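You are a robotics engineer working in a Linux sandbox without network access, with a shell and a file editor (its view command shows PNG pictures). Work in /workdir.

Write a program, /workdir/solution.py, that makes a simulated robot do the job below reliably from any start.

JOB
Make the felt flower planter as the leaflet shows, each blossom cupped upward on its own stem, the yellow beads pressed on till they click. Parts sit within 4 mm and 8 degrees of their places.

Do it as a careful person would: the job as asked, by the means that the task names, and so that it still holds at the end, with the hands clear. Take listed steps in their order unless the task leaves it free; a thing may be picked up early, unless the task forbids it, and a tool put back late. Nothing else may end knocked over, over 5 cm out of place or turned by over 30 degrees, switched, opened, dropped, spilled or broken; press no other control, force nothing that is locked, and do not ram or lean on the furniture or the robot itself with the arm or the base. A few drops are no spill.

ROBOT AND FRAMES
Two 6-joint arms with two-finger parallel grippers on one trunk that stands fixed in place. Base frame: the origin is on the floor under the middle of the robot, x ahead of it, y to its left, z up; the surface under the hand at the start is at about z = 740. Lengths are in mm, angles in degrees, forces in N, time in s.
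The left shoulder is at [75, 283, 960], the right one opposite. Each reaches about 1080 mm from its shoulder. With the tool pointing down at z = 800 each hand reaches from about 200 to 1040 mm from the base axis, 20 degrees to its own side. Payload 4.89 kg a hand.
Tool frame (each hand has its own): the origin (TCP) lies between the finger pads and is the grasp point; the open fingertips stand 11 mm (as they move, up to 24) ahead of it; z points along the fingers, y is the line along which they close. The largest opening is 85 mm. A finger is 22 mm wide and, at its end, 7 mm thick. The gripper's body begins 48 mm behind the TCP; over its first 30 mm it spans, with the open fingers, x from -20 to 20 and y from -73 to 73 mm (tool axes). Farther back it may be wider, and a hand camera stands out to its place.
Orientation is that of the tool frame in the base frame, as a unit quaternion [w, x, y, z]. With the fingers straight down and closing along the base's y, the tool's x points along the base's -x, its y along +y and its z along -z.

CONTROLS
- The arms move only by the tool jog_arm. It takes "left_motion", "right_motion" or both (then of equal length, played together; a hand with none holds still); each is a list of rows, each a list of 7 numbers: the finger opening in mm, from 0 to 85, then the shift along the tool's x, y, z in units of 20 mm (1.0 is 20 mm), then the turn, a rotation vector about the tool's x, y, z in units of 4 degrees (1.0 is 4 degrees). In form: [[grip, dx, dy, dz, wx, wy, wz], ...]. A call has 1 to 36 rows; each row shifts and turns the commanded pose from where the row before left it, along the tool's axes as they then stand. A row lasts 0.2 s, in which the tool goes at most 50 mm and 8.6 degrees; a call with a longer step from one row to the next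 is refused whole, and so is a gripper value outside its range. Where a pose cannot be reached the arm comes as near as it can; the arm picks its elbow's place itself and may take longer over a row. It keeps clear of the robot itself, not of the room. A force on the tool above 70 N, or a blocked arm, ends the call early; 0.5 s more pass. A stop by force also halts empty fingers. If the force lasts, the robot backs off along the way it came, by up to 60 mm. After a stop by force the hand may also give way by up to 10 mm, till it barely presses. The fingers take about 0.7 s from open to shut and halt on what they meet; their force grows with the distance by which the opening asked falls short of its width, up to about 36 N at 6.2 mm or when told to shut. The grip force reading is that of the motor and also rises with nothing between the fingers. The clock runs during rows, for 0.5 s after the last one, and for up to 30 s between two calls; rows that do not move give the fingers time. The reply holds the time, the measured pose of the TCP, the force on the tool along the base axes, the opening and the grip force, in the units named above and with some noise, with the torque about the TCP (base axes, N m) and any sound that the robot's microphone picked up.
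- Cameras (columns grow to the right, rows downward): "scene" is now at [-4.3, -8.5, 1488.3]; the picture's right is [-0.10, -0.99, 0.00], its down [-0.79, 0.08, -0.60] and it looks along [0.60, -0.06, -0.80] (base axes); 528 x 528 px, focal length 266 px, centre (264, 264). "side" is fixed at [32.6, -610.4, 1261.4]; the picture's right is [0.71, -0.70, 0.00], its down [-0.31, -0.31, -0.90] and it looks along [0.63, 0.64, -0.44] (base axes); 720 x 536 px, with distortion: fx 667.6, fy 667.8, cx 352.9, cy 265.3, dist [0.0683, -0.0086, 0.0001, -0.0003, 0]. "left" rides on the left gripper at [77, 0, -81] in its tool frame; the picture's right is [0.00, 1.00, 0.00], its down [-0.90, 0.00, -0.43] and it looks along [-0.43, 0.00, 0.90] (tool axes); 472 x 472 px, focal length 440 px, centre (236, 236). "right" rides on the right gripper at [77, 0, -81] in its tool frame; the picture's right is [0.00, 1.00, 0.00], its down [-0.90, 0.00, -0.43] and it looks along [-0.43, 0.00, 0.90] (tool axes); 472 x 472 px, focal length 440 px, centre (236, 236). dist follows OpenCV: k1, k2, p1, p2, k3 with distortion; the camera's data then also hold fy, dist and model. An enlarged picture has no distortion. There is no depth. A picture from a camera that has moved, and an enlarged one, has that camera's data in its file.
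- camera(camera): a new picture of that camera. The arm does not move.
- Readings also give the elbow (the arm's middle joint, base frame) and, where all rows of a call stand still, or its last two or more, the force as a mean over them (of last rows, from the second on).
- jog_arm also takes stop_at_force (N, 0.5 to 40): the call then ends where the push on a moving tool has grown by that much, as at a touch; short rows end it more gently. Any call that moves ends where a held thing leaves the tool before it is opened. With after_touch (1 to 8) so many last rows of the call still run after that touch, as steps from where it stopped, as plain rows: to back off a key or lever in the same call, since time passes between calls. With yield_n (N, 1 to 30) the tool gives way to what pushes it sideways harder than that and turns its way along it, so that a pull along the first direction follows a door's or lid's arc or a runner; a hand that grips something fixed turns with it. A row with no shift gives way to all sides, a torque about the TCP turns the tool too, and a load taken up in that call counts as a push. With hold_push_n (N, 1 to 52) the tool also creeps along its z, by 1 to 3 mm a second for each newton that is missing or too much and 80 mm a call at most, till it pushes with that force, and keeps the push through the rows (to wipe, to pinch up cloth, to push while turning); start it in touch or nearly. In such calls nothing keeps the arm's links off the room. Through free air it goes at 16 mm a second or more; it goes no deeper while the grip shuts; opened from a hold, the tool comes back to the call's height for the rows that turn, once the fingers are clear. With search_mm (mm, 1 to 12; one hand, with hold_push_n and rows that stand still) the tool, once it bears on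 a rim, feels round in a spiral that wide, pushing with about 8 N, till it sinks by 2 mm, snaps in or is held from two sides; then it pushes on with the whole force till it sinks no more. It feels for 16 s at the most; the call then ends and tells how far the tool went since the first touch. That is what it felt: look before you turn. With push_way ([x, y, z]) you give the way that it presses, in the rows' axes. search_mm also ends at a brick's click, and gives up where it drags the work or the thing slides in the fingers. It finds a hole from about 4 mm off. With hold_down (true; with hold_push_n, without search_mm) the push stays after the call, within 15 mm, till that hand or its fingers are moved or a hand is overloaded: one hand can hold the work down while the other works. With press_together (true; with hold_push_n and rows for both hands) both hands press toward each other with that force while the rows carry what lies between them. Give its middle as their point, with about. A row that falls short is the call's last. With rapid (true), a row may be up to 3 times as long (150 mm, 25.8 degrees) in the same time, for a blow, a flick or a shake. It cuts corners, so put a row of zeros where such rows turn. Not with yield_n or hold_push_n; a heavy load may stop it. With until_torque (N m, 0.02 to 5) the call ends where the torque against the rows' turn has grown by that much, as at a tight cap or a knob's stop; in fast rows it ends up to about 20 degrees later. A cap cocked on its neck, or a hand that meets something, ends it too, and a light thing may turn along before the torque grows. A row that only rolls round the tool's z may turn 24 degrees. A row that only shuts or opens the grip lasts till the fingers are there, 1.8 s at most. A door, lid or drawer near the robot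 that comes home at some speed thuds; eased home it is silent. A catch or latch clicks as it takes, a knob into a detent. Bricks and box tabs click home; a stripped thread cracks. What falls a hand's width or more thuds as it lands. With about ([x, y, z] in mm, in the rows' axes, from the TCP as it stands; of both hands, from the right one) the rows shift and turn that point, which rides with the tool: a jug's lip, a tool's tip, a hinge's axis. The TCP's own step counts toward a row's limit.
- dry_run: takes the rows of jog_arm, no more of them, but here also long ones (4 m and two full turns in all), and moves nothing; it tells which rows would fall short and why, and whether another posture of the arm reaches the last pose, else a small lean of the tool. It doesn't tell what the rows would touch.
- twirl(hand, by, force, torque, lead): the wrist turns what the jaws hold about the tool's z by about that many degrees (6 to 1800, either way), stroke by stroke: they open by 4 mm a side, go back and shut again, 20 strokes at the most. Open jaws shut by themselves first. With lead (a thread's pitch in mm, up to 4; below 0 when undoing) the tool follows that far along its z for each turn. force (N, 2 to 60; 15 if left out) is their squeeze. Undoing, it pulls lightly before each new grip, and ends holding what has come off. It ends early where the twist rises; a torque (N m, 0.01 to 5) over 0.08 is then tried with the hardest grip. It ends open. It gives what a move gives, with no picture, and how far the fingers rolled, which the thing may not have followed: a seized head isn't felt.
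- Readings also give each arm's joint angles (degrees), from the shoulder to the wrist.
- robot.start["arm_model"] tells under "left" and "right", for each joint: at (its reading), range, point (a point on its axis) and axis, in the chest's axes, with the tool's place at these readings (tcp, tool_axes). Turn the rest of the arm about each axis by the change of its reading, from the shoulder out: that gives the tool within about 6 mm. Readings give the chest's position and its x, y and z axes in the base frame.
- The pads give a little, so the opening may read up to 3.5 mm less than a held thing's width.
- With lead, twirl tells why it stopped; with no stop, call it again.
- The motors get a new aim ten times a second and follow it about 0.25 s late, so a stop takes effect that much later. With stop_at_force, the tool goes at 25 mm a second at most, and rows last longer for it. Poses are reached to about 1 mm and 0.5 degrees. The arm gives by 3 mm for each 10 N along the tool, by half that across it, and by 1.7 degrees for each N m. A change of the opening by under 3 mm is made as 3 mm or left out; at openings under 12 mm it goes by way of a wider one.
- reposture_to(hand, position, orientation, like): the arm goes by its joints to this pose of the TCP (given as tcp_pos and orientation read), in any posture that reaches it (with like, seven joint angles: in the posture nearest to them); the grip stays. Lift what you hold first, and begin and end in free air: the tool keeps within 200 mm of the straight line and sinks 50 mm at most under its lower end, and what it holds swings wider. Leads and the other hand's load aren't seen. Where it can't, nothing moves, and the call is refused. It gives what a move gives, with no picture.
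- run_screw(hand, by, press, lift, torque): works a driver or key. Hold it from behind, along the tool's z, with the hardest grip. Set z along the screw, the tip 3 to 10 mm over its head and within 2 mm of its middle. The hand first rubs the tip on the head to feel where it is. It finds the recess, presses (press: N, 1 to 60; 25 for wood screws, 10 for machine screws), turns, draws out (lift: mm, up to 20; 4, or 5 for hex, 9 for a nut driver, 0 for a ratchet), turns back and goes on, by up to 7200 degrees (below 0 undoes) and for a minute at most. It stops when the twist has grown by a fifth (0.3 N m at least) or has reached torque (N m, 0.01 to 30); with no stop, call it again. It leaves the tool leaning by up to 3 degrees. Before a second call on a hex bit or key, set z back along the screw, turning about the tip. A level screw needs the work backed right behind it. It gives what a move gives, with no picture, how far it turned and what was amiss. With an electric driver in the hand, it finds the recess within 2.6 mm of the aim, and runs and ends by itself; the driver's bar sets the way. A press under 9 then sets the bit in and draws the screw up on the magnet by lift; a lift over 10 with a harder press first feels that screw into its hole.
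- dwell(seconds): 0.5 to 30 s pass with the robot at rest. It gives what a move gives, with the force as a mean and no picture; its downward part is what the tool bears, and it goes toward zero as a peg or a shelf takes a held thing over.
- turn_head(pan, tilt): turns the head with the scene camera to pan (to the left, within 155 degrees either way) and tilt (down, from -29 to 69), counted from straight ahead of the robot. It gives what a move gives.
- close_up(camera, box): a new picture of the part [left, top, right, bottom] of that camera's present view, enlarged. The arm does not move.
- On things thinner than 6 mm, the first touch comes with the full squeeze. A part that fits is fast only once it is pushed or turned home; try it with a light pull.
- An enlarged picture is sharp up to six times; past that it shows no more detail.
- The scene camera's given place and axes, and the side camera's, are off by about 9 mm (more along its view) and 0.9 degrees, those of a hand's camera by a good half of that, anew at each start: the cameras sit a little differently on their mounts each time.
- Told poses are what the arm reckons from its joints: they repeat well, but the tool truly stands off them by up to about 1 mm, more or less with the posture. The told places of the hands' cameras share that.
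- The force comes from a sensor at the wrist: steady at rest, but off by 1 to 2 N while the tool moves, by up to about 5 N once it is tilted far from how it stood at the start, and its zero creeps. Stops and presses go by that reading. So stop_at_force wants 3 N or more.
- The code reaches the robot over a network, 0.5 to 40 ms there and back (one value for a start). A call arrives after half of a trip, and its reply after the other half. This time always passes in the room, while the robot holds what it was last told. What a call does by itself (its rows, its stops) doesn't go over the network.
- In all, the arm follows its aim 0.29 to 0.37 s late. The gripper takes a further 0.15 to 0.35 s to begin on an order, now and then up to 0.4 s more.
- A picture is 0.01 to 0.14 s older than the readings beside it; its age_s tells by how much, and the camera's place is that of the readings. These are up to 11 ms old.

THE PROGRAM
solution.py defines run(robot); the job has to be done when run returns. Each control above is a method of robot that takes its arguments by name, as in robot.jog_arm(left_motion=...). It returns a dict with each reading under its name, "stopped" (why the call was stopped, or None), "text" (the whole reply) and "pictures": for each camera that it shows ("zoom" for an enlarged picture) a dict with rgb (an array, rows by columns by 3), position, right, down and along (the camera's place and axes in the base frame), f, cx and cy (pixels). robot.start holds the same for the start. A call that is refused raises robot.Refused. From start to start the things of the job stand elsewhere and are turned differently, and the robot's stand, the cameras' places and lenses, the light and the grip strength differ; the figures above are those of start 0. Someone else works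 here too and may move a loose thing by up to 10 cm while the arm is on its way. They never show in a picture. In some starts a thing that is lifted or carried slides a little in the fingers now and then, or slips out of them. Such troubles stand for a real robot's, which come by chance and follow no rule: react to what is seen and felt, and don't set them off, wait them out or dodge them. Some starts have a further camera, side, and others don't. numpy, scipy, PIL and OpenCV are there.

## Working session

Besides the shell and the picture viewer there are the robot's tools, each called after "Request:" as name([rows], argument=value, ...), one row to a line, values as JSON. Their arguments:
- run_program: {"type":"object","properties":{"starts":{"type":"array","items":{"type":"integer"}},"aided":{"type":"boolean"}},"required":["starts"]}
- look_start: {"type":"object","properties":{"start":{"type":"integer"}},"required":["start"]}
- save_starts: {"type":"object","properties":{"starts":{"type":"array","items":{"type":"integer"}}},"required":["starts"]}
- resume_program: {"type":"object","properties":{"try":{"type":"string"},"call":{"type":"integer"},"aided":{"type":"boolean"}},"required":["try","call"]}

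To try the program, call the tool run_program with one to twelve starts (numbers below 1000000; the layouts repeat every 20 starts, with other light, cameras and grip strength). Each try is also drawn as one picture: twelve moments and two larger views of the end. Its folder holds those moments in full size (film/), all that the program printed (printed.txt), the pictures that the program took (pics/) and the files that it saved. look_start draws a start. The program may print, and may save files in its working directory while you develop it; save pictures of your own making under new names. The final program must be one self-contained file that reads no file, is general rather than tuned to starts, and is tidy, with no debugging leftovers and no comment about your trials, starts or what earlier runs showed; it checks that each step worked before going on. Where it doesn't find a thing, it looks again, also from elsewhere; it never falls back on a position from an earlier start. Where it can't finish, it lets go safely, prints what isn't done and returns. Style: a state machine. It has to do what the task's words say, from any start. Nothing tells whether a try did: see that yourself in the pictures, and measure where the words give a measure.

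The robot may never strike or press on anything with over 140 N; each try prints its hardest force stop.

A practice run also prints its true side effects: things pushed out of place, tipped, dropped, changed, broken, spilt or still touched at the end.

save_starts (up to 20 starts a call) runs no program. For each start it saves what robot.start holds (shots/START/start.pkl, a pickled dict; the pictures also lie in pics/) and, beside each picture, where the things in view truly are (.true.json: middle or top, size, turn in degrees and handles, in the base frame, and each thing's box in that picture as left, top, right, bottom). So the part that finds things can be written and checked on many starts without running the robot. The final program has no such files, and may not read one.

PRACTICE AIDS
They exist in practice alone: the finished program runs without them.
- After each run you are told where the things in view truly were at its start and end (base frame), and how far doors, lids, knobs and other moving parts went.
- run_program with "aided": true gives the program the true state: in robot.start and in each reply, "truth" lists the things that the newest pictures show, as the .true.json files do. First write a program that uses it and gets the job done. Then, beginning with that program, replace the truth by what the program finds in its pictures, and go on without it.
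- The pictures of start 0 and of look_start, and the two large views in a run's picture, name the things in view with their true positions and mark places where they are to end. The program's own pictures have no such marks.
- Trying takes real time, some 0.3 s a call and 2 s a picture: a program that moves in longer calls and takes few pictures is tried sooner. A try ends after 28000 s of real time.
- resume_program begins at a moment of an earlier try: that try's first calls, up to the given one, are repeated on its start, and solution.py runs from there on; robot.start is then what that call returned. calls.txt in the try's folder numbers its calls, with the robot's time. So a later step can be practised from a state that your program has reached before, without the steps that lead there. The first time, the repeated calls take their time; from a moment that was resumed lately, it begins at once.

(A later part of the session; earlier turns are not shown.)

```bash
cd /workdir; cat src/d_finding.py src/e_arm.py
```

```text
# ---------------------------------------------------------------------------------------------
# Finding the kit and calibrating a hand camera on the planter's holes
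# ---------------------------------------------------------------------------------------------

def match_kit(view, around, span, cell):
    """The kit's pose that best explains the green and bright colours in the head's picture."""
    xs, ys = (np.arange(-half, half, cell) for half in np.add(span, 420))
    vivid = np.maximum.reduce([view.mask(colour) for colour in ('pink', 'purple', 'blue')])
    clues = ((vivid, STAND_TOP + 7, 9, HOLDERS['large'] + HOLDERS['small']),
             (view.mask('green'), 18, 4, HOLDERS['leaf'] + HOLDERS['stem']),
             (view.mask('purple'), -17, 3, [(-42.5, y, 0) for y in (-125, -70, 70, 125)]))
    maps = []
    for mask, z, blur, spots in clues:
        grid = np.stack(np.broadcast_arrays(xs[:, None], ys[None], z), axis=-1) + around
        level = view.sample(view.project(grid), mask)
        peaks = cv2.GaussianBlur(level, (0, 0), blur / cell) - cv2.GaussianBlur(level, (0, 0), 4 * blur / cell)
        maps.append((peaks, np.array(spots, float)))
    edge, size = int(420 / cell), (2 * np.array(span) / cell).astype(int)
    best = (-np.inf, None)
    for yaw in np.arange(-45, 45.1, cell / 4):
        total = np.zeros(size, np.float32)
        for peaks, spots in maps:
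            for i, j in np.round(carry(turn(Z * yaw), spots)[:, :2] / cell).astype(int) + edge:
                total += peaks[i:i + size[0], j:j + size[1]]
        i, j = np.unravel_index(total.argmax(), size)
        best = max(best, (total[i, j], pose(around + (xs[i + edge], ys[j + edge], 0)) @ turn(Z * yaw)),
                   key=lambda pair: pair[0])
    return best[1] if best[0] > 2.0 else None


def sort_holders(view, kit, parts):
    """Gives each part the holder on which the head's picture shows its colour or length."""
    masks = {colour: view.mask(colour) for colour in BLOSSOM_COLOURS + ('green',)}

    def amount(colour, points):
        return view.lookup(masks[colour], view.project(carry(kit, points))).mean()

    def evidence(part, spot):
        if part.blossom:
            return amount(part.sort, ring(PETALS[part.kind][0] * 0.8, 5) + spot)
        if part.sort == 'long':
            head = np.outer(np.arange(112, 125), Z) + spot
            return max(amount('green', head + Y * aside) for aside in range(-8, 9, 2))
        return 0.0

    for kind, spots in HOLDERS.items():
        group = [part for part in parts if part.kind == kind]
        costs = [[1e-7 * (spot[1] - COLUMNS[part.column]) ** 2 - evidence(part, spot) for spot in spots]
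                 for part in group]
        for row, column in zip(*linear_sum_assignment(costs)):
            group[row].frame, group[row].rests = kit @ pose(spots[column]), 'holder'


def dark_spots(view, z):
    """Where round, dark spots the size of an eyelet lie on a bright level at this height."""
    blue = view.rgb[..., 2]
    ground = cv2.morphologyEx(blue, cv2.MORPH_CLOSE, np.ones((45, 45), np.uint8))
    count, labels = cv2.connectedComponents((blue < 0.7 * ground).astype(np.uint8))
    spots = []
    for label in np.flatnonzero(np.bincount(labels.ravel(), minlength=count)[1:] > 30) + 1:
        points = view.on_level(np.argwhere(labels == label)[:, ::-1], z)
        low, high = np.sqrt(np.linalg.eigvalsh(np.cov(points[:, :2].T)).clip(0))
        if 1.7 < low and high < min(4.2, 1.35 * low):
            spots.append(points.mean(0))
    return np.array(spots).reshape(-1, 3)


def match_holes(view, kit, reach):
    """The kit's pose shifted and turned onto the holes in the picture, or None."""
    spots, holes = dark_spots(view, kit[2, 3]), carry(kit, HOLES)
    best = (2.0, None, None)
    for spot, hole in itertools.product(spots, holes):
        if length(spot - hole) < reach:
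            gaps = np.linalg.norm(holes[:, None] + spot - hole - spots, axis=2)
            near = gaps.min(1) < 12
            worth = near.sum() - 0.01 * length(spot - hole)
            best = max(best, (worth, holes[near], spots[gaps.argmin(1)[near]]), key=lambda entry: entry[0])
    _, holes, spots = best
    if holes is None:
        return None
    a, b = holes - holes.mean(0), spots - spots.mean(0)
    yaw = np.degrees(np.arctan2(np.cross(a, b)[:, 2].sum(), (a * b).sum()))
    return pose(spots.mean(0)) @ turn(Z * yaw) @ pose(-holes.mean(0)) @ kit


def eyelet_pixels(view, kit, numbers):
    """Those of the holes that show well, each as its number and the pixel of its middle."""
    fits = [fit_shape([(view, [])], eyelet_shape(number), kit @ pose(HOLES[number]), (4, 4, 12, 0, 0, 0), reach=5)
            for number in numbers]
    return [(number, view.project(place(fit.frame))) for number, fit in zip(numbers, fits) if fit.good]


def solve_mount(shots, mount, kit):
    """The camera's pose on the tool and the kit's pose from (tool pose, view, eyelets) shots."""
    def unpack(x):
        return mount @ pose(x[:3]) @ turn(x[3:6]), pose(x[6:9]) @ kit @ turn(Z * x[9])

    def misses(x):
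        camera, planter = unpack(x)
        errors = [x[:6] / (60, 60, 60, 6, 6, 6)]
        for tool, view, eyelets in shots:
            for number, pixel in eyelets:
                local = carry(inverse(tool @ camera) @ planter, HOLES[number])
                errors.append(local[:2] - (pixel - view.centre) / view.focal * local[2])
        return np.concatenate(errors)

    result = least_squares(misses, least_squares(misses, np.zeros(10)).x, loss='soft_l1', f_scale=0.25)
    return (*unpack(result.x), float(np.sqrt(np.mean(result.fun[6:] ** 2))))


# ---------------------------------------------------------------------------------------------
# Finding loose parts
# ---------------------------------------------------------------------------------------------

# The slopes that a bead comes to rest at, the step of the turns tried and how far the slope may be off.
BEAD_ATTITUDES = ((0, 360, 0), (90, 20, 0), (145, 30, 8), (172, 120, 8), (118, 30, 8), (55, 30, 12), (25, 60, 12))


def on_support(view, kit, pixel):
    """The spot on the table or a fixture that the pixel shows."""
    for low, high in FIXTURES:
        point = view.on_level(pixel, kit[2, 3] + high[2])
        local = carry(inverse(kit), point)[:2]
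        if np.all((local > low[:2]) & (local < high[:2])):
            break
    return point


def settled(kit, part, frame):
    """The frame moved up or down till the part rests on what is under it, if it nearly does."""
    local = carry(inverse(kit) @ frame, part.shape.points)
    over = np.all((local[:, None, :2] > FIXTURES[:, 0, :2] + 1) & (local[:, None, :2] < FIXTURES[:, 1, :2] - 1), axis=2)
    gap = (local[:, 2] - FIXTURES[over.argmax(1), 1, 2]).min()
    return shift(z=-gap) @ frame if abs(gap) < 3.5 else frame


def disc(size):
    return cv2.getStructuringElement(cv2.MORPH_ELLIPSE, (int(size) | 1,) * 2)


def among_curves(view, scale, ignored):
    """Marks what lies among curved edges, which is all that shows of white felt on the planter or the table."""
    down, right = np.gradient(cv2.GaussianBlur(np.sqrt(view.rgb.mean(2) + 10), (0, 0), max(0.35 * scale, 0.6)))
    slope, doubled = np.hypot(down, right) * scale, 2 * np.arctan2(down, right)
    edges = (slope - cv2.blur(slope, (int(6 * scale) + 1,) * 2) > max(0.025, 2.5 * np.median(slope))) & ~ignored
    total, cos, sin = (cv2.GaussianBlur(np.float32(edges * factor), (0, 0), 6 * scale)
                       for factor in (1, np.cos(doubled), np.sin(doubled)))
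    curved = np.uint8(edges & (np.hypot(cos, sin) < 0.8 * total))
    return cv2.morphologyEx(curved, cv2.MORPH_CLOSE, disc(24 * scale)) > 0


class Sighting:
    """A patch in a view, with the ray through its middle and the spot where that ray ends."""

    def __init__(self, view, kit, patch):
        self.view, self.patch = view, patch
        self.spot = on_support(view, kit, np.argwhere(patch).mean(0)[::-1])
        self.ray = unit(self.spot - place(view.frame))
        self.area = patch.sum() * (view.depth(self.spot) / view.focal) ** 2
        self.hiders = []

    def over_spot(self, heights):
        return self.spot + np.outer(heights, self.ray / self.ray[2])

    def misses(self, point):
        return length(np.cross(point - self.spot, self.ray))


def sightings_in(view, kit, part, others, hand):
    """The patches of the part's colour and size that neither the other parts nor the hand account for."""
    scale = view.focal / view.depth(view.on_level(view.centre, kit[2, 3]))
    white = part.colour == 'white'
    known = hand + [piece for other in others if white or other.colour == part.colour for piece in other.pieces()]
    if white or part.kind == 'bead':
        known += [carry(kit, points) for points in [corners(*LABEL)] + [ring(6) + hole for hole in HOLES]]
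    ignored = cv2.dilate(view.cover(known), disc(4 * scale)) > 0
    mask = (view.mask(part.colour) > 0.4) & ~ignored & (among_curves(view, scale, ignored) if white else True)
    mask = cv2.morphologyEx(np.uint8(mask), cv2.MORPH_OPEN, disc((9 if white else 5 if part.blossom else 2) * scale))
    count, labels = cv2.connectedComponents(cv2.dilate(mask, disc(14 * scale)) if part.colour == 'green' else mask)
    found = [Sighting(view, kit, (labels == label) & (mask > 0)) for label in range(1, count)]
    return [each for each in found
            if 0.15 < each.area / FACE_AREAS[part.kind] < 5 and carry(inverse(kit), each.spot)[0] < 245]


def crossing(*sightings):
    """The point nearest to the sightings' rays."""
    planes = [np.eye(3) - np.outer(each.ray, each.ray) + 1e-5 * np.eye(3) for each in sightings]
    return np.linalg.solve(sum(planes), sum(plane @ each.spot for plane, each in zip(planes, sightings)))


def match_patches(sightings, part, random):
    """The poses in which the part covers its patches best, found by random steps that get shorter."""
    pieces = [piece for piece, colour in zip(part.shape.pieces, part.shape.colours) if colour == part.colour]
    pivot = part.shape.middle if part.kind != 'leaf' else pieces[0].mean(0)
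    coarse = [(each.view.thinned(4), each.patch[::4, ::4], each.hiders) for each in sightings]
    coarse = [(view, patch, ~patch & (view.cover(hiders) == 0)) for view, patch, hiders in coarse]

    def overlap(frame):
        placed = [carry(frame, piece - pivot) for piece in pieces]
        covers = ((view.cover(placed) > 0, patch, ground) for view, patch, ground in coarse)
        return sum((cover & patch).sum() / (patch.sum() + (cover & ground).sum() + 1) for cover, patch, ground in covers)

    def climb(frame):
        best = overlap(frame)
        for size in np.geomspace(4, 0.6, 160):
            trial = pose(random.normal(0, size, 3)) @ frame @ turn(random.normal(0, size * 150 / part.shape.size, 3))
            best, frame = max((best, frame), (overlap(trial), trial), key=lambda pair: pair[0])
        return frame

    starts = [pose(crossing(*sightings), axes) for axes in Rotation.from_quat(random.normal(size=(900, 4))).as_matrix()]
    found = sorted(map(climb, sorted(starts, key=overlap)[-7:]), key=overlap)[-3:]
    return [frame @ turn(X * flip) @ pose(-pivot) for frame in found for flip in (0, 180)]


def fit_loose(sightings, part, random):
    """Fits a leaf, a stem or a blossom that may lie any way round."""
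    sights, spread = [(each.view, each.hiders) for each in sightings], (3, 3, 3, 8, 8, 8)
    priors = match_patches(sightings, part, random)
    if part.colour == 'white':
        priors += [part.posed(crossing(*sightings), yaw, slope) for slope in (0, 180) for yaw in range(0, 72, 18)]
    best = max((fit_shape(sights, part.shape, prior, spread, reach=5) for prior in priors), key=lambda fit: fit.share)
    return fit_shape(sights, part.shape, best.frame, spread, reach=2)


def fit_bead(sighting, kit, bead, middle):
    """Fits a bead that stands upright, lies on its side or rests on its dome."""
    best = Fit(None)
    for slope, step, tilt in BEAD_ATTITUDES:
        priors = [settled(kit, bead, bead.posed(middle, yaw, slope)) for yaw in range(0, 360, step)]
        fits = [fit_shape([(sighting.view, sighting.hiders)], bead.shape, prior, (3, 3, 0.1, tilt, tilt, 10), reach=3)
                for prior in priors]
        best = max([best] + fits, key=lambda fit: fit.contrast)
        if best.contrast > 0.75:
            break
    return best


def hole_down(view, frame):
    """The bead's frame with its foot at the end with the dark hole, or None if neither end shows well."""
    facing = unit(place(view.frame) - carry(frame, Z * BEAD_HEIGHT / 2)) @ frame[:3, 2]
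    if abs(facing) < 0.45:
        return None
    end = BEAD_HEIGHT * (facing > 0)
    middle, rim = (np.median(view.lookup(view.rgb[..., 1], view.project(carry(frame, ring(radius, end)))))
                   for radius in (1.5, 4.5))
    return frame @ shift(z=BEAD_HEIGHT) @ turn(Y * 180) if (middle < 0.8 * rim) == (facing > 0) else frame


# ---------------------------------------------------------------------------------------------
# The arms
# ---------------------------------------------------------------------------------------------

DOWN = turn(Y * 180)
CAMERA_MOUNT = shift(77, 0, -81.7) @ turn(Y * -25.5) @ turn(Z * 90)
PARKING = np.array([420.0, 540.0, 1000.0])
ROW_SHIFT, ROW_TURN, ROWS_A_CALL = 20.0, 4.0, 36


class Trouble(Exception):
    """A step didn't work out and has to be tried afresh."""


def tool_pose(at, yaw=0.0, tilt=0.0):
    """The tool pointing down; tilt turns it about the closing line, raising the camera's side."""
    return pose(at) @ turn(Z * yaw) @ DOWN @ turn(Y * tilt)


def yaw_of(tool):
    return heading(tool @ DOWN)


def raised(frame, by):
    return shift(z=by) @ frame


def between(a, b, step):
    """Tool poses from a (left out) to b. The yaw never passes through a half turn."""
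    ends = [np.r_[place(tool), rotation_vector(swing(-Z, tool[:3, 2])), yaw_of(tool)] for tool in (a, b)]
    way = ends[1] - ends[0]
    count = int(np.ceil(max(length(way[:3]) / step, (length(way[3:6]) + abs(way[6])) / 8.0, 1e-6)))
    points = (ends[0] + way * k / count for k in range(1, count + 1))
    return [pose(point[:3]) @ turn(point[3:6]) @ turn(Z * point[6]) @ DOWN for point in points]


def tip_reach(opening):
    """How far the fingertips stand ahead of the tool's origin; they swing forward as they shut."""
    return float(np.sqrt(57.5 ** 2 - (opening / 2 - 5.5) ** 2)) - 33.4


def finger_boxes(opening):
    """The pads, the fingers' backs and the knuckles, as boxes in the tool's frame."""
    inner, tip = opening / 2, tip_reach(opening)
    one = np.array([((-11, inner, tip - 40), (11, inner + 7.5, tip)),
                    ((-11, inner + 7, tip - 40), (11, inner + 15, tip - 5)),
                    ((-15, inner + 2, tip - 68), (15, inner + 35, tip - 38))])
    return np.concatenate([one, np.sort(one * (1, -1, 1), axis=1)])


def hand_boxes(opening):
    """The fingers, the gripper's body, its socket, the camera and the wrist."""
    half = min(73.0, opening / 2 + 58)
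    return np.concatenate([finger_boxes(opening),
                           [((-20, -half, -90), (20, half, -44)), ((-40, -40, -150), (40, 40, -78)),
                            ((-56, -20, -135), (-30, 20, -80)), ((40, -18, -130), (104, 18, -79)),
                            ((-45, -45, -200), (45, 45, -142))]])


class Linkage:
    """An arm's joints, for telling beforehand which poses it reaches."""

    MOVING = [0, 1, 3, 4, 5, 6]

    def __init__(self, model, chest):
        self.points = carry(chest, np.array(model['point'])[self.MOVING])
        self.axes = np.array(model['axis'])[self.MOVING] @ chest[:3, :3].T
        self.rest = np.array(model['at'])[self.MOVING]
        self.limits = np.array(model['range'], float)[self.MOVING] + (3, -3)
        self.limits[2, 0], self.limits[4, 0] = 16, 12
        self.tool = chest @ pose(model['tcp'], np.array(model['tool_axes']).T)

    def forward(self, angles):
        moved, points, axes = np.eye(4), [], []
        for point, axis, angle in zip(self.points, self.axes, angles - self.rest):
            points.append(carry(moved, point))
            axes.append(moved[:3, :3] @ axis)
            link = turn(axis * angle)
            link[:3, 3] = point - link[:3, :3] @ point
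            moved = moved @ link
        return moved @ self.tool, np.array(points), np.array(axes)

    def solve(self, tool):
        """The joint angles and the joints' places for a tool pose, or None out of reach."""
        angles = self.rest.copy()
        angles[5] += self.axes[5, 2] * (yaw_of(tool) - yaw_of(self.tool))
        for _ in range(25):
            now, points, axes = self.forward(angles)
            miss = np.r_[place(tool) - place(now), 300 * np.radians(rotation_vector(tool @ inverse(now)))]
            if length(miss) < 1:
                inside = np.all((angles > self.limits[:, 0]) & (angles < self.limits[:, 1]))
                return (angles, points) if inside else None
            slopes = np.c_[np.cross(axes, place(now) - points), 300 * axes].T
            step = np.degrees(np.linalg.solve(slopes.T @ slopes + 100 * np.eye(6), slopes.T @ miss))
            angles += step / max(1.0, np.abs(step).max() / 25)
        return None


class Arm:
    """One arm with its gripper and camera. Its poses are in the frame that both arms share."""

    def __init__(self, robot, name):
        self.robot, self.name, self.reply = robot, name, robot.start
        chest = pose(self.reply['chest position'], np.array(self.reply['chest axes']).T)
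        self.linkage = Linkage(self.reply['arm_model'][name], chest)
        self.parking = tool_pose(PARKING * (1, 1 if name == 'left' else -1, 1))
        self.bias, self.mount, self.calibrated = np.eye(4), CAMERA_MOUNT, False
        picture = self.reply['pictures'][name]
        self.cast = light_cast(picture['rgb'])
        self.whole = View(picture, np.eye(4), self.cast)
        self.grip = float(np.clip(self.opening, 0, 85))
        self.aim = self.tool
        self.load, self.hold, self.width = None, None, None
        self.clicked = False

    @property
    def tool(self):
        w, x, y, z = self.reply[self.name + '_orientation']
        return self.bias @ pose(self.reply[self.name + '_tcp_pos'], Rotation.from_quat([x, y, z, w]).as_matrix())

    @property
    def opening(self):
        return self.reply[self.name + '_opening']

    @property
    def gap(self):
        """The room between the pads: the held part's width, else the opening asked."""
        return self.width if self.load else self.grip

    def jog(self, rows, **options):
        self.reply = self.robot.jog_arm(**{self.name + '_motion': [list(map(float, row)) for row in rows]}, **options)
        sounds = self.reply['text'].partition('heard:')[2].partition('\n')[0]
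        self.clicked |= 'snap' in sounds or 'click' in sounds
        return self.reply['stopped']

    def follow(self, poses, touch=None):
        """Goes through the poses, one a row. With touch (N), tells whether a touch ended the move."""
        steps = [inverse(a) @ b for a, b in zip([self.aim] + poses, poses)]
        rows = [(self.grip, *place(step) / ROW_SHIFT, *rotation_vector(step) / ROW_TURN) for step in steps]
        for first in range(0, len(rows), ROWS_A_CALL):
            stopped = self.jog(rows[first:first + ROWS_A_CALL], **({'stop_at_force': touch} if touch else {}))
            if stopped:
                self.aim = self.tool
                if touch and 'as much as was asked' in stopped:
                    return True
                raise Trouble(f'the {self.name} arm was stopped: {stopped}')
        # The arm moves in steps of about a millimetre, so its aim lies within half a step of it.
        lag = inverse(self.tool) @ poses[-1]
        self.aim = self.tool @ pose(np.clip(0.7 * place(lag), -0.5, 0.5)) @ turn(np.clip(0.7 * rotation_vector(lag), -0.2, 0.2))
        if length(place(lag)) > 5 + 0.012 * sum(length(place(step)) for step in steps):
            raise Trouble(f'the {self.name} arm fell short of its aim')
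        return False

    def move(self, target, step=40.0, touch=None):
        return self.follow(between(self.aim, target, step), touch)

    def settle(self, target, point=(0, 0, 0)):
        """Corrects the last move till the tool's point stands over where the target puts it."""
        for _ in range(3):
            miss = (carry(target, point) - carry(self.tool, point)) * (1, 1, 0)
            if np.abs(self.tool[:3, :2].T @ miss).max() < 0.6:
                break
            self.aim = self.tool
            self.follow([pose(miss) @ self.tool] * 2)

    def press(self, forces, target):
        """Presses along the tool, keeping over the target, with one force after another till something clicks."""
        still, leaning = (self.grip, 0, 0, 0, 0, 0, 0), np.zeros(3)
        for force in forces:
            if not self.clicked:
                aside = place(inverse(self.tool) @ target) * (1, 1, 0)
                self.jog([(self.grip, *aside / ROW_SHIFT, 0, 0, 0)] + [still] * 4, hold_push_n=force)
                leaning += aside
        # The arm has given under the force, so its aim lies deeper than it stands.
        self.jog([(self.grip, *(-leaning - Z * 25) / 5 / ROW_SHIFT, 0, 0, 0)] * 5)
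        self.aim = self.tool

        self.grip = float(np.clip(opening, 0, 85))
        if self.jog([(self.grip, 0, 0, 0, 0, 0, 0)]):
            self.aim = self.tool

    def look(self, points=None, margin=6.0):
        """A picture from the hand's camera, enlarged round the points if there are any."""
        frame = self.tool @ self.mount
        if points is None:
            return View(self.robot.camera(camera=self.name)['pictures'][self.name], frame, self.cast)
        self.whole.frame = frame
        box = self.whole.box(points, margin)
        return View(self.robot.close_up(camera=self.name, box=box)['pictures']['zoom'], frame, self.cast)

    def hiders(self):
        """What of the hand and its load stands between the camera and the table."""
        fingers = [carry(self.tool, corners(*box)) for box in finger_boxes(self.gap)]
        load = [carry(self.tool @ self.hold, piece) for piece in self.load.shape.pieces] if self.load else []
        return fingers + load

    def finger_fronts(self):
        """The fingers' sides toward the camera, which hide some of a held part."""
        fronts = [corners((high[0] - 1, *low[1:]), high) for low, high in finger_boxes(self.gap)]
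        return [carry(self.tool, front) for front in fronts]
```

```bash
cd /workdir; cat src/f_planning.py
```

```text
# ---------------------------------------------------------------------------------------------
# Room to move
# ---------------------------------------------------------------------------------------------

WRIST_RADIUS, HANDS_APART = 62.0, 260.0
HOLDER_POINTS = np.vstack([ring(radius, z, 8) + spot for spot in HOLDERS['large'] + HOLDERS['small']
                           for radius, z in ((6, -5), (6, 0), (2, 4), (2, 8))]
                          + [ring(2, z, 4) + spot for spot in BEAD_PEGS for z in (3, 7)])


def box_gap(points, boxes, weights=(1, 1, 1)):
    """The least distance between the points and the boxes; below zero inside one."""
    gaps = np.maximum(boxes[:, 0] - points[:, None], points[:, None] - boxes[:, 1]) * weights
    return float((np.linalg.norm(gaps.clip(0), axis=2) + gaps.max(2).clip(max=0)).min(initial=np.inf))


@lru_cache(maxsize=None)
def hand_model(opening):
    """The hand's boxes and points on them."""
    boxes = hand_boxes(opening)
    return boxes, np.array([point for box in boxes for point in itertools.product(*np.linspace(*box, 3).T)])


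class Room:
    """Tells how much room a hand and its load have among the fixtures, the leaflet and some points."""

    def __init__(self, kit, points, leaflet_foot):
        self.to_kit, self.leaflet_foot = inverse(kit), leaflet_foot
        self.points = np.vstack([carry(kit, HOLDER_POINTS), *points])
        self.tree = cKDTree(self.points)
        self.reached = {}

    def from_fixtures(self, points):
        """Heights are known better than places, so a gap beneath the points counts for more."""
        local = carry(self.to_kit, points)
        height, slope = local[:, 2] - TABLE_TOP, np.radians(LEAFLET_SLOPE)
        before_leaflet = (self.leaflet_foot - local[:, 0]) * np.cos(slope) + height * np.sin(slope)
        return min(box_gap(local, FIXTURES, (1, 1, 2.5)), np.maximum(before_leaflet, height - LEAFLET_HEIGHT).min())

    def for_points(self, points):
        return min(self.tree.query(points)[0].min(), self.from_fixtures(points))

    def for_hand(self, tool, opening):
        boxes, points = hand_model(round(opening))
        near = self.points[self.tree.query_ball_point(carry(tool, (0, 0, -70)), 150)]
        return min(box_gap(carry(inverse(tool), near), boxes), self.from_fixtures(carry(tool, points)))

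    def for_arm(self, arm, tool):
        room = self.for_hand(tool, max(arm.gap, arm.grip))
        return min(room, self.for_points(carry(tool @ arm.hold, arm.load.shape.points))) if arm.load else room

    def reaches(self, arm, tool):
        """Whether the arm reaches the pose with its wrist clear, and away from the parked hand."""
        solution = arm.linkage.solve(inverse(arm.bias) @ tool)
        if solution is None:
            return False
        wrist = solution[1][3:]
        from_parked = np.vstack([wrist, place(tool)])[:, :2] - place(arm.parking)[:2] * (1, -1)
        if np.linalg.norm(from_parked, axis=1).min() < HANDS_APART:
            return False
        skin = (wrist[:, None] + WRIST_RADIUS * np.r_[np.eye(3), -np.eye(3)]).reshape(-1, 3)
        return self.tree.query(wrist)[0].min() > WRIST_RADIUS and self.from_fixtures(skin) > 0

    def reaches_down(self, arm, tool):
        """Whether the arm reaches the pose and can come down to it from above."""
        key = arm.name, tool.tobytes()
        if key not in self.reached:
            self.reached[key] = all(self.reaches(arm, raised(tool, by)) for by in (130, 0))
        return self.reached[key]

    def route(self, arm, target):
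        """Tool poses up, across and down to the target, as low as is safe."""
        start = arm.aim
        ends = min(self.for_arm(arm, start), self.for_arm(arm, target))
        ways = [(start, target, min(ends - 0.5, 14.0))] if ends > 5 else []
        for level in max(start[2, 3], target[2, 3]) + np.arange(0, 260, 15):
            ways.append((raised(start, level - start[2, 3]), raised(target, level - target[2, 3]), 14.0))
        for first, last, needed in ways:
            if (all(self.for_arm(arm, tool) >= needed for tool in [first] + between(first, last, 12))
                    and all(self.reaches(arm, tool) for tool in between(first, last, 80)[::-2])):
                legs = [between(a, b, 40) + [b] for a, b in ((start, first), (first, last), (last, target))
                        if not np.allclose(a, b, atol=1e-3)]
                return sum(legs, []) or [target]
        raise Trouble(f'the {arm.name} arm has no clear way')


# ---------------------------------------------------------------------------------------------
# Grasps
# ---------------------------------------------------------------------------------------------

PICK_TILTS = (0, -14, 14, -28, 28, -40, 42, 52, 62)
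PUT_TILTS = (-48, -38, -28, -14, 0, 14, 28, 42, 52, 62, 68)
# Where on a pad a part may be held: how far behind its tip, and how far from its middle line.
PAD_SPOTS = ([(depth, 0) for depth in (8, 5.5, 3.3, 1.3)]
             + [(depth, side * aside) for depth, aside in ((6, 5), (3.3, 6.5), (2.2, 8.5), (1, 9.8)) for side in (-1, 1)])


@dataclass
class Move:
    """A way to take a part: the frames it may be taken in and put down in, and how the fingers hold it.

    hold is the part's pose in the tool's frame, and width what lies between the pads.
    """

    sources: list
    goals: Iterable
    hold: np.ndarray
    width: float
    cost: float = 0.0
    home: bool = True

    @property
    def open(self):
        return max(self.width + 12, 20.0)

    @property
    def shut(self):
        return max(self.width - 5.5, 0.0)

    @property
    def release(self):
        return max(self.width + 7, 16.0)


@dataclass
class Plan:
    """Which arm makes which move, from where to where."""

    arm: Arm
    move: Move
    source: np.ndarray
    goal: np.ndarray
    cost: float

    @property
    def pick(self):
        return self.source @ inverse(self.move.hold)


def gripping(at_pads, width, depth, aside):
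    """The tool pose that has the point at_pads so far behind the fingertips and off the pads' middle line."""
    return at_pads @ shift(-aside, 0, depth - tip_reach(width))


def spun(frame, period):
    """The frames that a part of this period can't be told from."""
    return [frame @ turn(Z * spin) for spin in np.arange(0, 360, period or 15)]


def moves_upright(part, home):
    """The ways to take an upright part along its axis to its place."""
    def move(width, height, depth, spin=0.0, off_axis=0.0, aside=0.0, cost=0.0):
        tool = gripping(turn(Z * spin) @ shift(0, off_axis, height) @ DOWN, width, depth, aside)
        return Move(spun(part.frame, part.period), spun(home, part.period), inverse(tool), width, cost)

    if part.kind == 'leaf':
        return [move(4, 48, 10, spin=90)]
    if part.kind == 'stem':
        return [move(16, part.shape.top - PIN - 6, 14)]
    if part.kind == 'bead':
        return [move(2 * BEAD_RADIUS, BEAD_HEIGHT / 2, 3, aside=aside, cost=abs(aside) / 2) for aside in (0, -6, 6)]
    # One pad meets one petal of a blossom and the other meets two.
    middle, radius = PETALS[part.kind][:2]
    one, two = middle + radius, middle * np.cos(np.radians(36)) + radius
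    height = 2.0 if part.kind == 'large' else 4.6
    return [move(one + two, height + higher, 0, spin, side * (one - two) / 2, cost=3 * higher)
            for higher in (0, 3.5) for spin, side in ((0, -1), (180, 1))]


def grip_lines(part):
    """Where else the pads can meet the part: a point and a direction in its frame, the width there and a cost."""
    up = part.frame[2, :3]
    across = [unit(np.cross(Z, up))] if abs(up[2]) < 0.98 else ring(1, count=24)[:12] @ part.frame[:3, :3]
    if part.kind == 'leaf':
        return [(Z * 45, Y, 24.5, 0), (Z * 48, X, 4, 0)] + [(Z * 19, way, 12, 3) for way in across]
    if part.kind == 'stem':
        seat = part.shape.top - PIN
        return [(Z * z, way, width, cost) for z, width, cost in ((seat - 6, 16, 0), (seat - 38, 8, 0.5), (25, 8, 3))
                for way in across]
    if part.kind == 'bead':
        return [(part.shape.middle, way, 2 * BEAD_RADIUS, 0) for way in across] + [(part.shape.middle, Z, BEAD_HEIGHT, 3)]
    # Across the two petals that flank a third.
    middle, radius, curve, rise = PETALS[part.kind]
    along, half = middle * np.cos(np.radians(72)), middle * np.sin(np.radians(72)) + radius
    height = rise + curve * (along ** 2 + half ** 2) + 0.5
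    return [(carry(petal, (along, 0, height)), petal[:3, 1], 2 * half, 0) for petal in spun(turn(Z * -90), 72)]


def holds(part, room):
    """The ways in which the fingers have room to take the part as it lies, as moves that have no goal yet."""
    found = []
    for (point, way, width, cost), side, tilt in itertools.product(grip_lines(part), (1, -1), PICK_TILTS):
        way = side * part.frame[:3, :3] @ way
        if abs(way[2]) > 0.65:
            continue
        down = unit(np.cross(way, np.cross(way, Z)))
        at_pads = pose(carry(part.frame, point), np.c_[np.cross(way, down), way, down]) @ turn(Y * tilt)
        for depth, aside in PAD_SPOTS:
            tool = gripping(at_pads, width, depth, aside)
            move = Move([part.frame], [], inverse(tool) @ part.frame, width,
                        cost + 7 / min(depth, 11 - abs(aside)) + abs(tilt) / 60 + 4 * abs(way[2]))
            if (room.for_hand(tool, width) > 1 and any(rate_stands(room, move.sources, move.hold, move.open))
                    and box_gap(carry(move.hold, part.shape.points), hand_model(round(width + 4))[0]) > 0):
                found.append(move)
    return found


def moves_tilted(part, moves, home):
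    """Those of the holds that take a leaf or a stem to its hole with its foot in the camera's sight."""
    return [replace(move, goals=spun(home, part.period), cost=move.cost + 6 * move.hold[0, 2] ** 2)
            for move in moves if move.hold[0, 2] < 0.1 and move.hold[2, 2] < -0.6]


def moves_aside(part, moves, spots):
    """The ways to put the part down on a spare spot: a leaf or a stem lying flat, anything else upright."""
    def goals(frame):
        # What doesn't stand has its axis along the board's edge, which leaves room for a leaning hand.
        yaws = np.arange(0, 360, 30) if lean(frame) < 30 else np.array([-90, 90]) - bearing(frame[:3, 2])
        return (spot @ turn(Z * yaw) @ frame for spot in spots for yaw in yaws)

    def laid(move, tilt):
        tool = tool_pose((0, 0, 0), 0, tilt)
        frame = tool @ move.hold
        lowest = carry(frame, part.shape.points)[:, 2].min()
        fall = max(lowest - carry(tool, hand_model(round(move.width))[1])[:, 2].min() + 0.6, 0)
        frame = pose((*-carry(frame, part.shape.middle)[:2], fall - lowest)) @ frame
        amiss = abs(lean(frame) - 90) if part.kind in ('leaf', 'stem') else lean(frame)
        # Short of standing on its rim, a blossom topples onto its foot.
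        cost = amiss / 15 + 15 * (amiss > 90) + 0.8 * max(amiss - 80, 0) if part.blossom else amiss / 4
        cost += move.cost + abs(tilt) / 60 + fall * (0.3 if part.blossom else 1.5)
        return replace(move, goals=goals(frame), cost=cost, home=False)

    return [best for move in moves
            for best in sorted((laid(move, tilt) for tilt in PUT_TILTS), key=lambda each: each.cost)[:2]]


def rate_stands(room, frames, hold, opening):
    """The frames at which the hand has room to come down on the part, each with its tool pose and a cost."""
    for frame in frames:
        tool = frame @ inverse(hold)
        if tool[2, 2] < -0.3 and abs(yaw_of(tool)) < 166:
            gap = room.for_hand(tool, opening)
            if gap > 1:
                gap = min(gap, *(room.for_hand(raised(tool, by), opening) for by in (12, 25, 45, 70, 100)))
            if gap > 1:
                yield frame, tool, 12 / min(gap, 10) + max(abs(yaw_of(tool)) - 110, 0) / 30


def plan_move(arms, pick_room, put_room, move):
    """The cheapest way for an arm to make the move, or None; the first arm is preferred."""
    picks = list(rate_stands(pick_room, move.sources, move.hold, move.open))
    if not any(pick_room.reaches_down(arm, pick) for _, pick, _ in picks for arm in arms):
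        return None
    puts, options = rate_stands(put_room, move.goals, move.hold, move.release), []
    for (source, pick, pick_cost), (goal, put, put_cost) in itertools.product(picks, puts):
        cost = move.cost + pick_cost + put_cost + abs(yaw_of(put) - yaw_of(pick)) / 120
        for rank, arm in enumerate(arms):
            way = length(place(pick) - place(arm.parking)) / 400 + abs(yaw_of(pick) - yaw_of(arm.aim)) / 240
            options.append((Plan(arm, move, source, goal, cost + way + 0.4 * rank), pick, put))
    return next((plan for plan, pick, put in sorted(options, key=lambda option: option[0].cost)
                 if pick_room.reaches_down(plan.arm, pick) and put_room.reaches_down(plan.arm, put)), None)


def plan_transfer(arms, pick_room, put_room, moves):
    """The best of the first few moves that can be made, cheapest first, or None."""
    plans = (plan_move(arms, pick_room, put_room, move) for move in sorted(moves, key=lambda move: move.cost))
    return min(itertools.islice(filter(None, plans), 6), key=lambda plan: plan.cost, default=None)


def aimed(arm, point, distance, yaw, tilt):
    """The tool pose that has the point in the middle of the hand camera's picture."""
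    tool = tool_pose((0, 0, 0), yaw, tilt)
    return pose(point - carry(tool @ arm.mount, Z * distance)) @ tool
```

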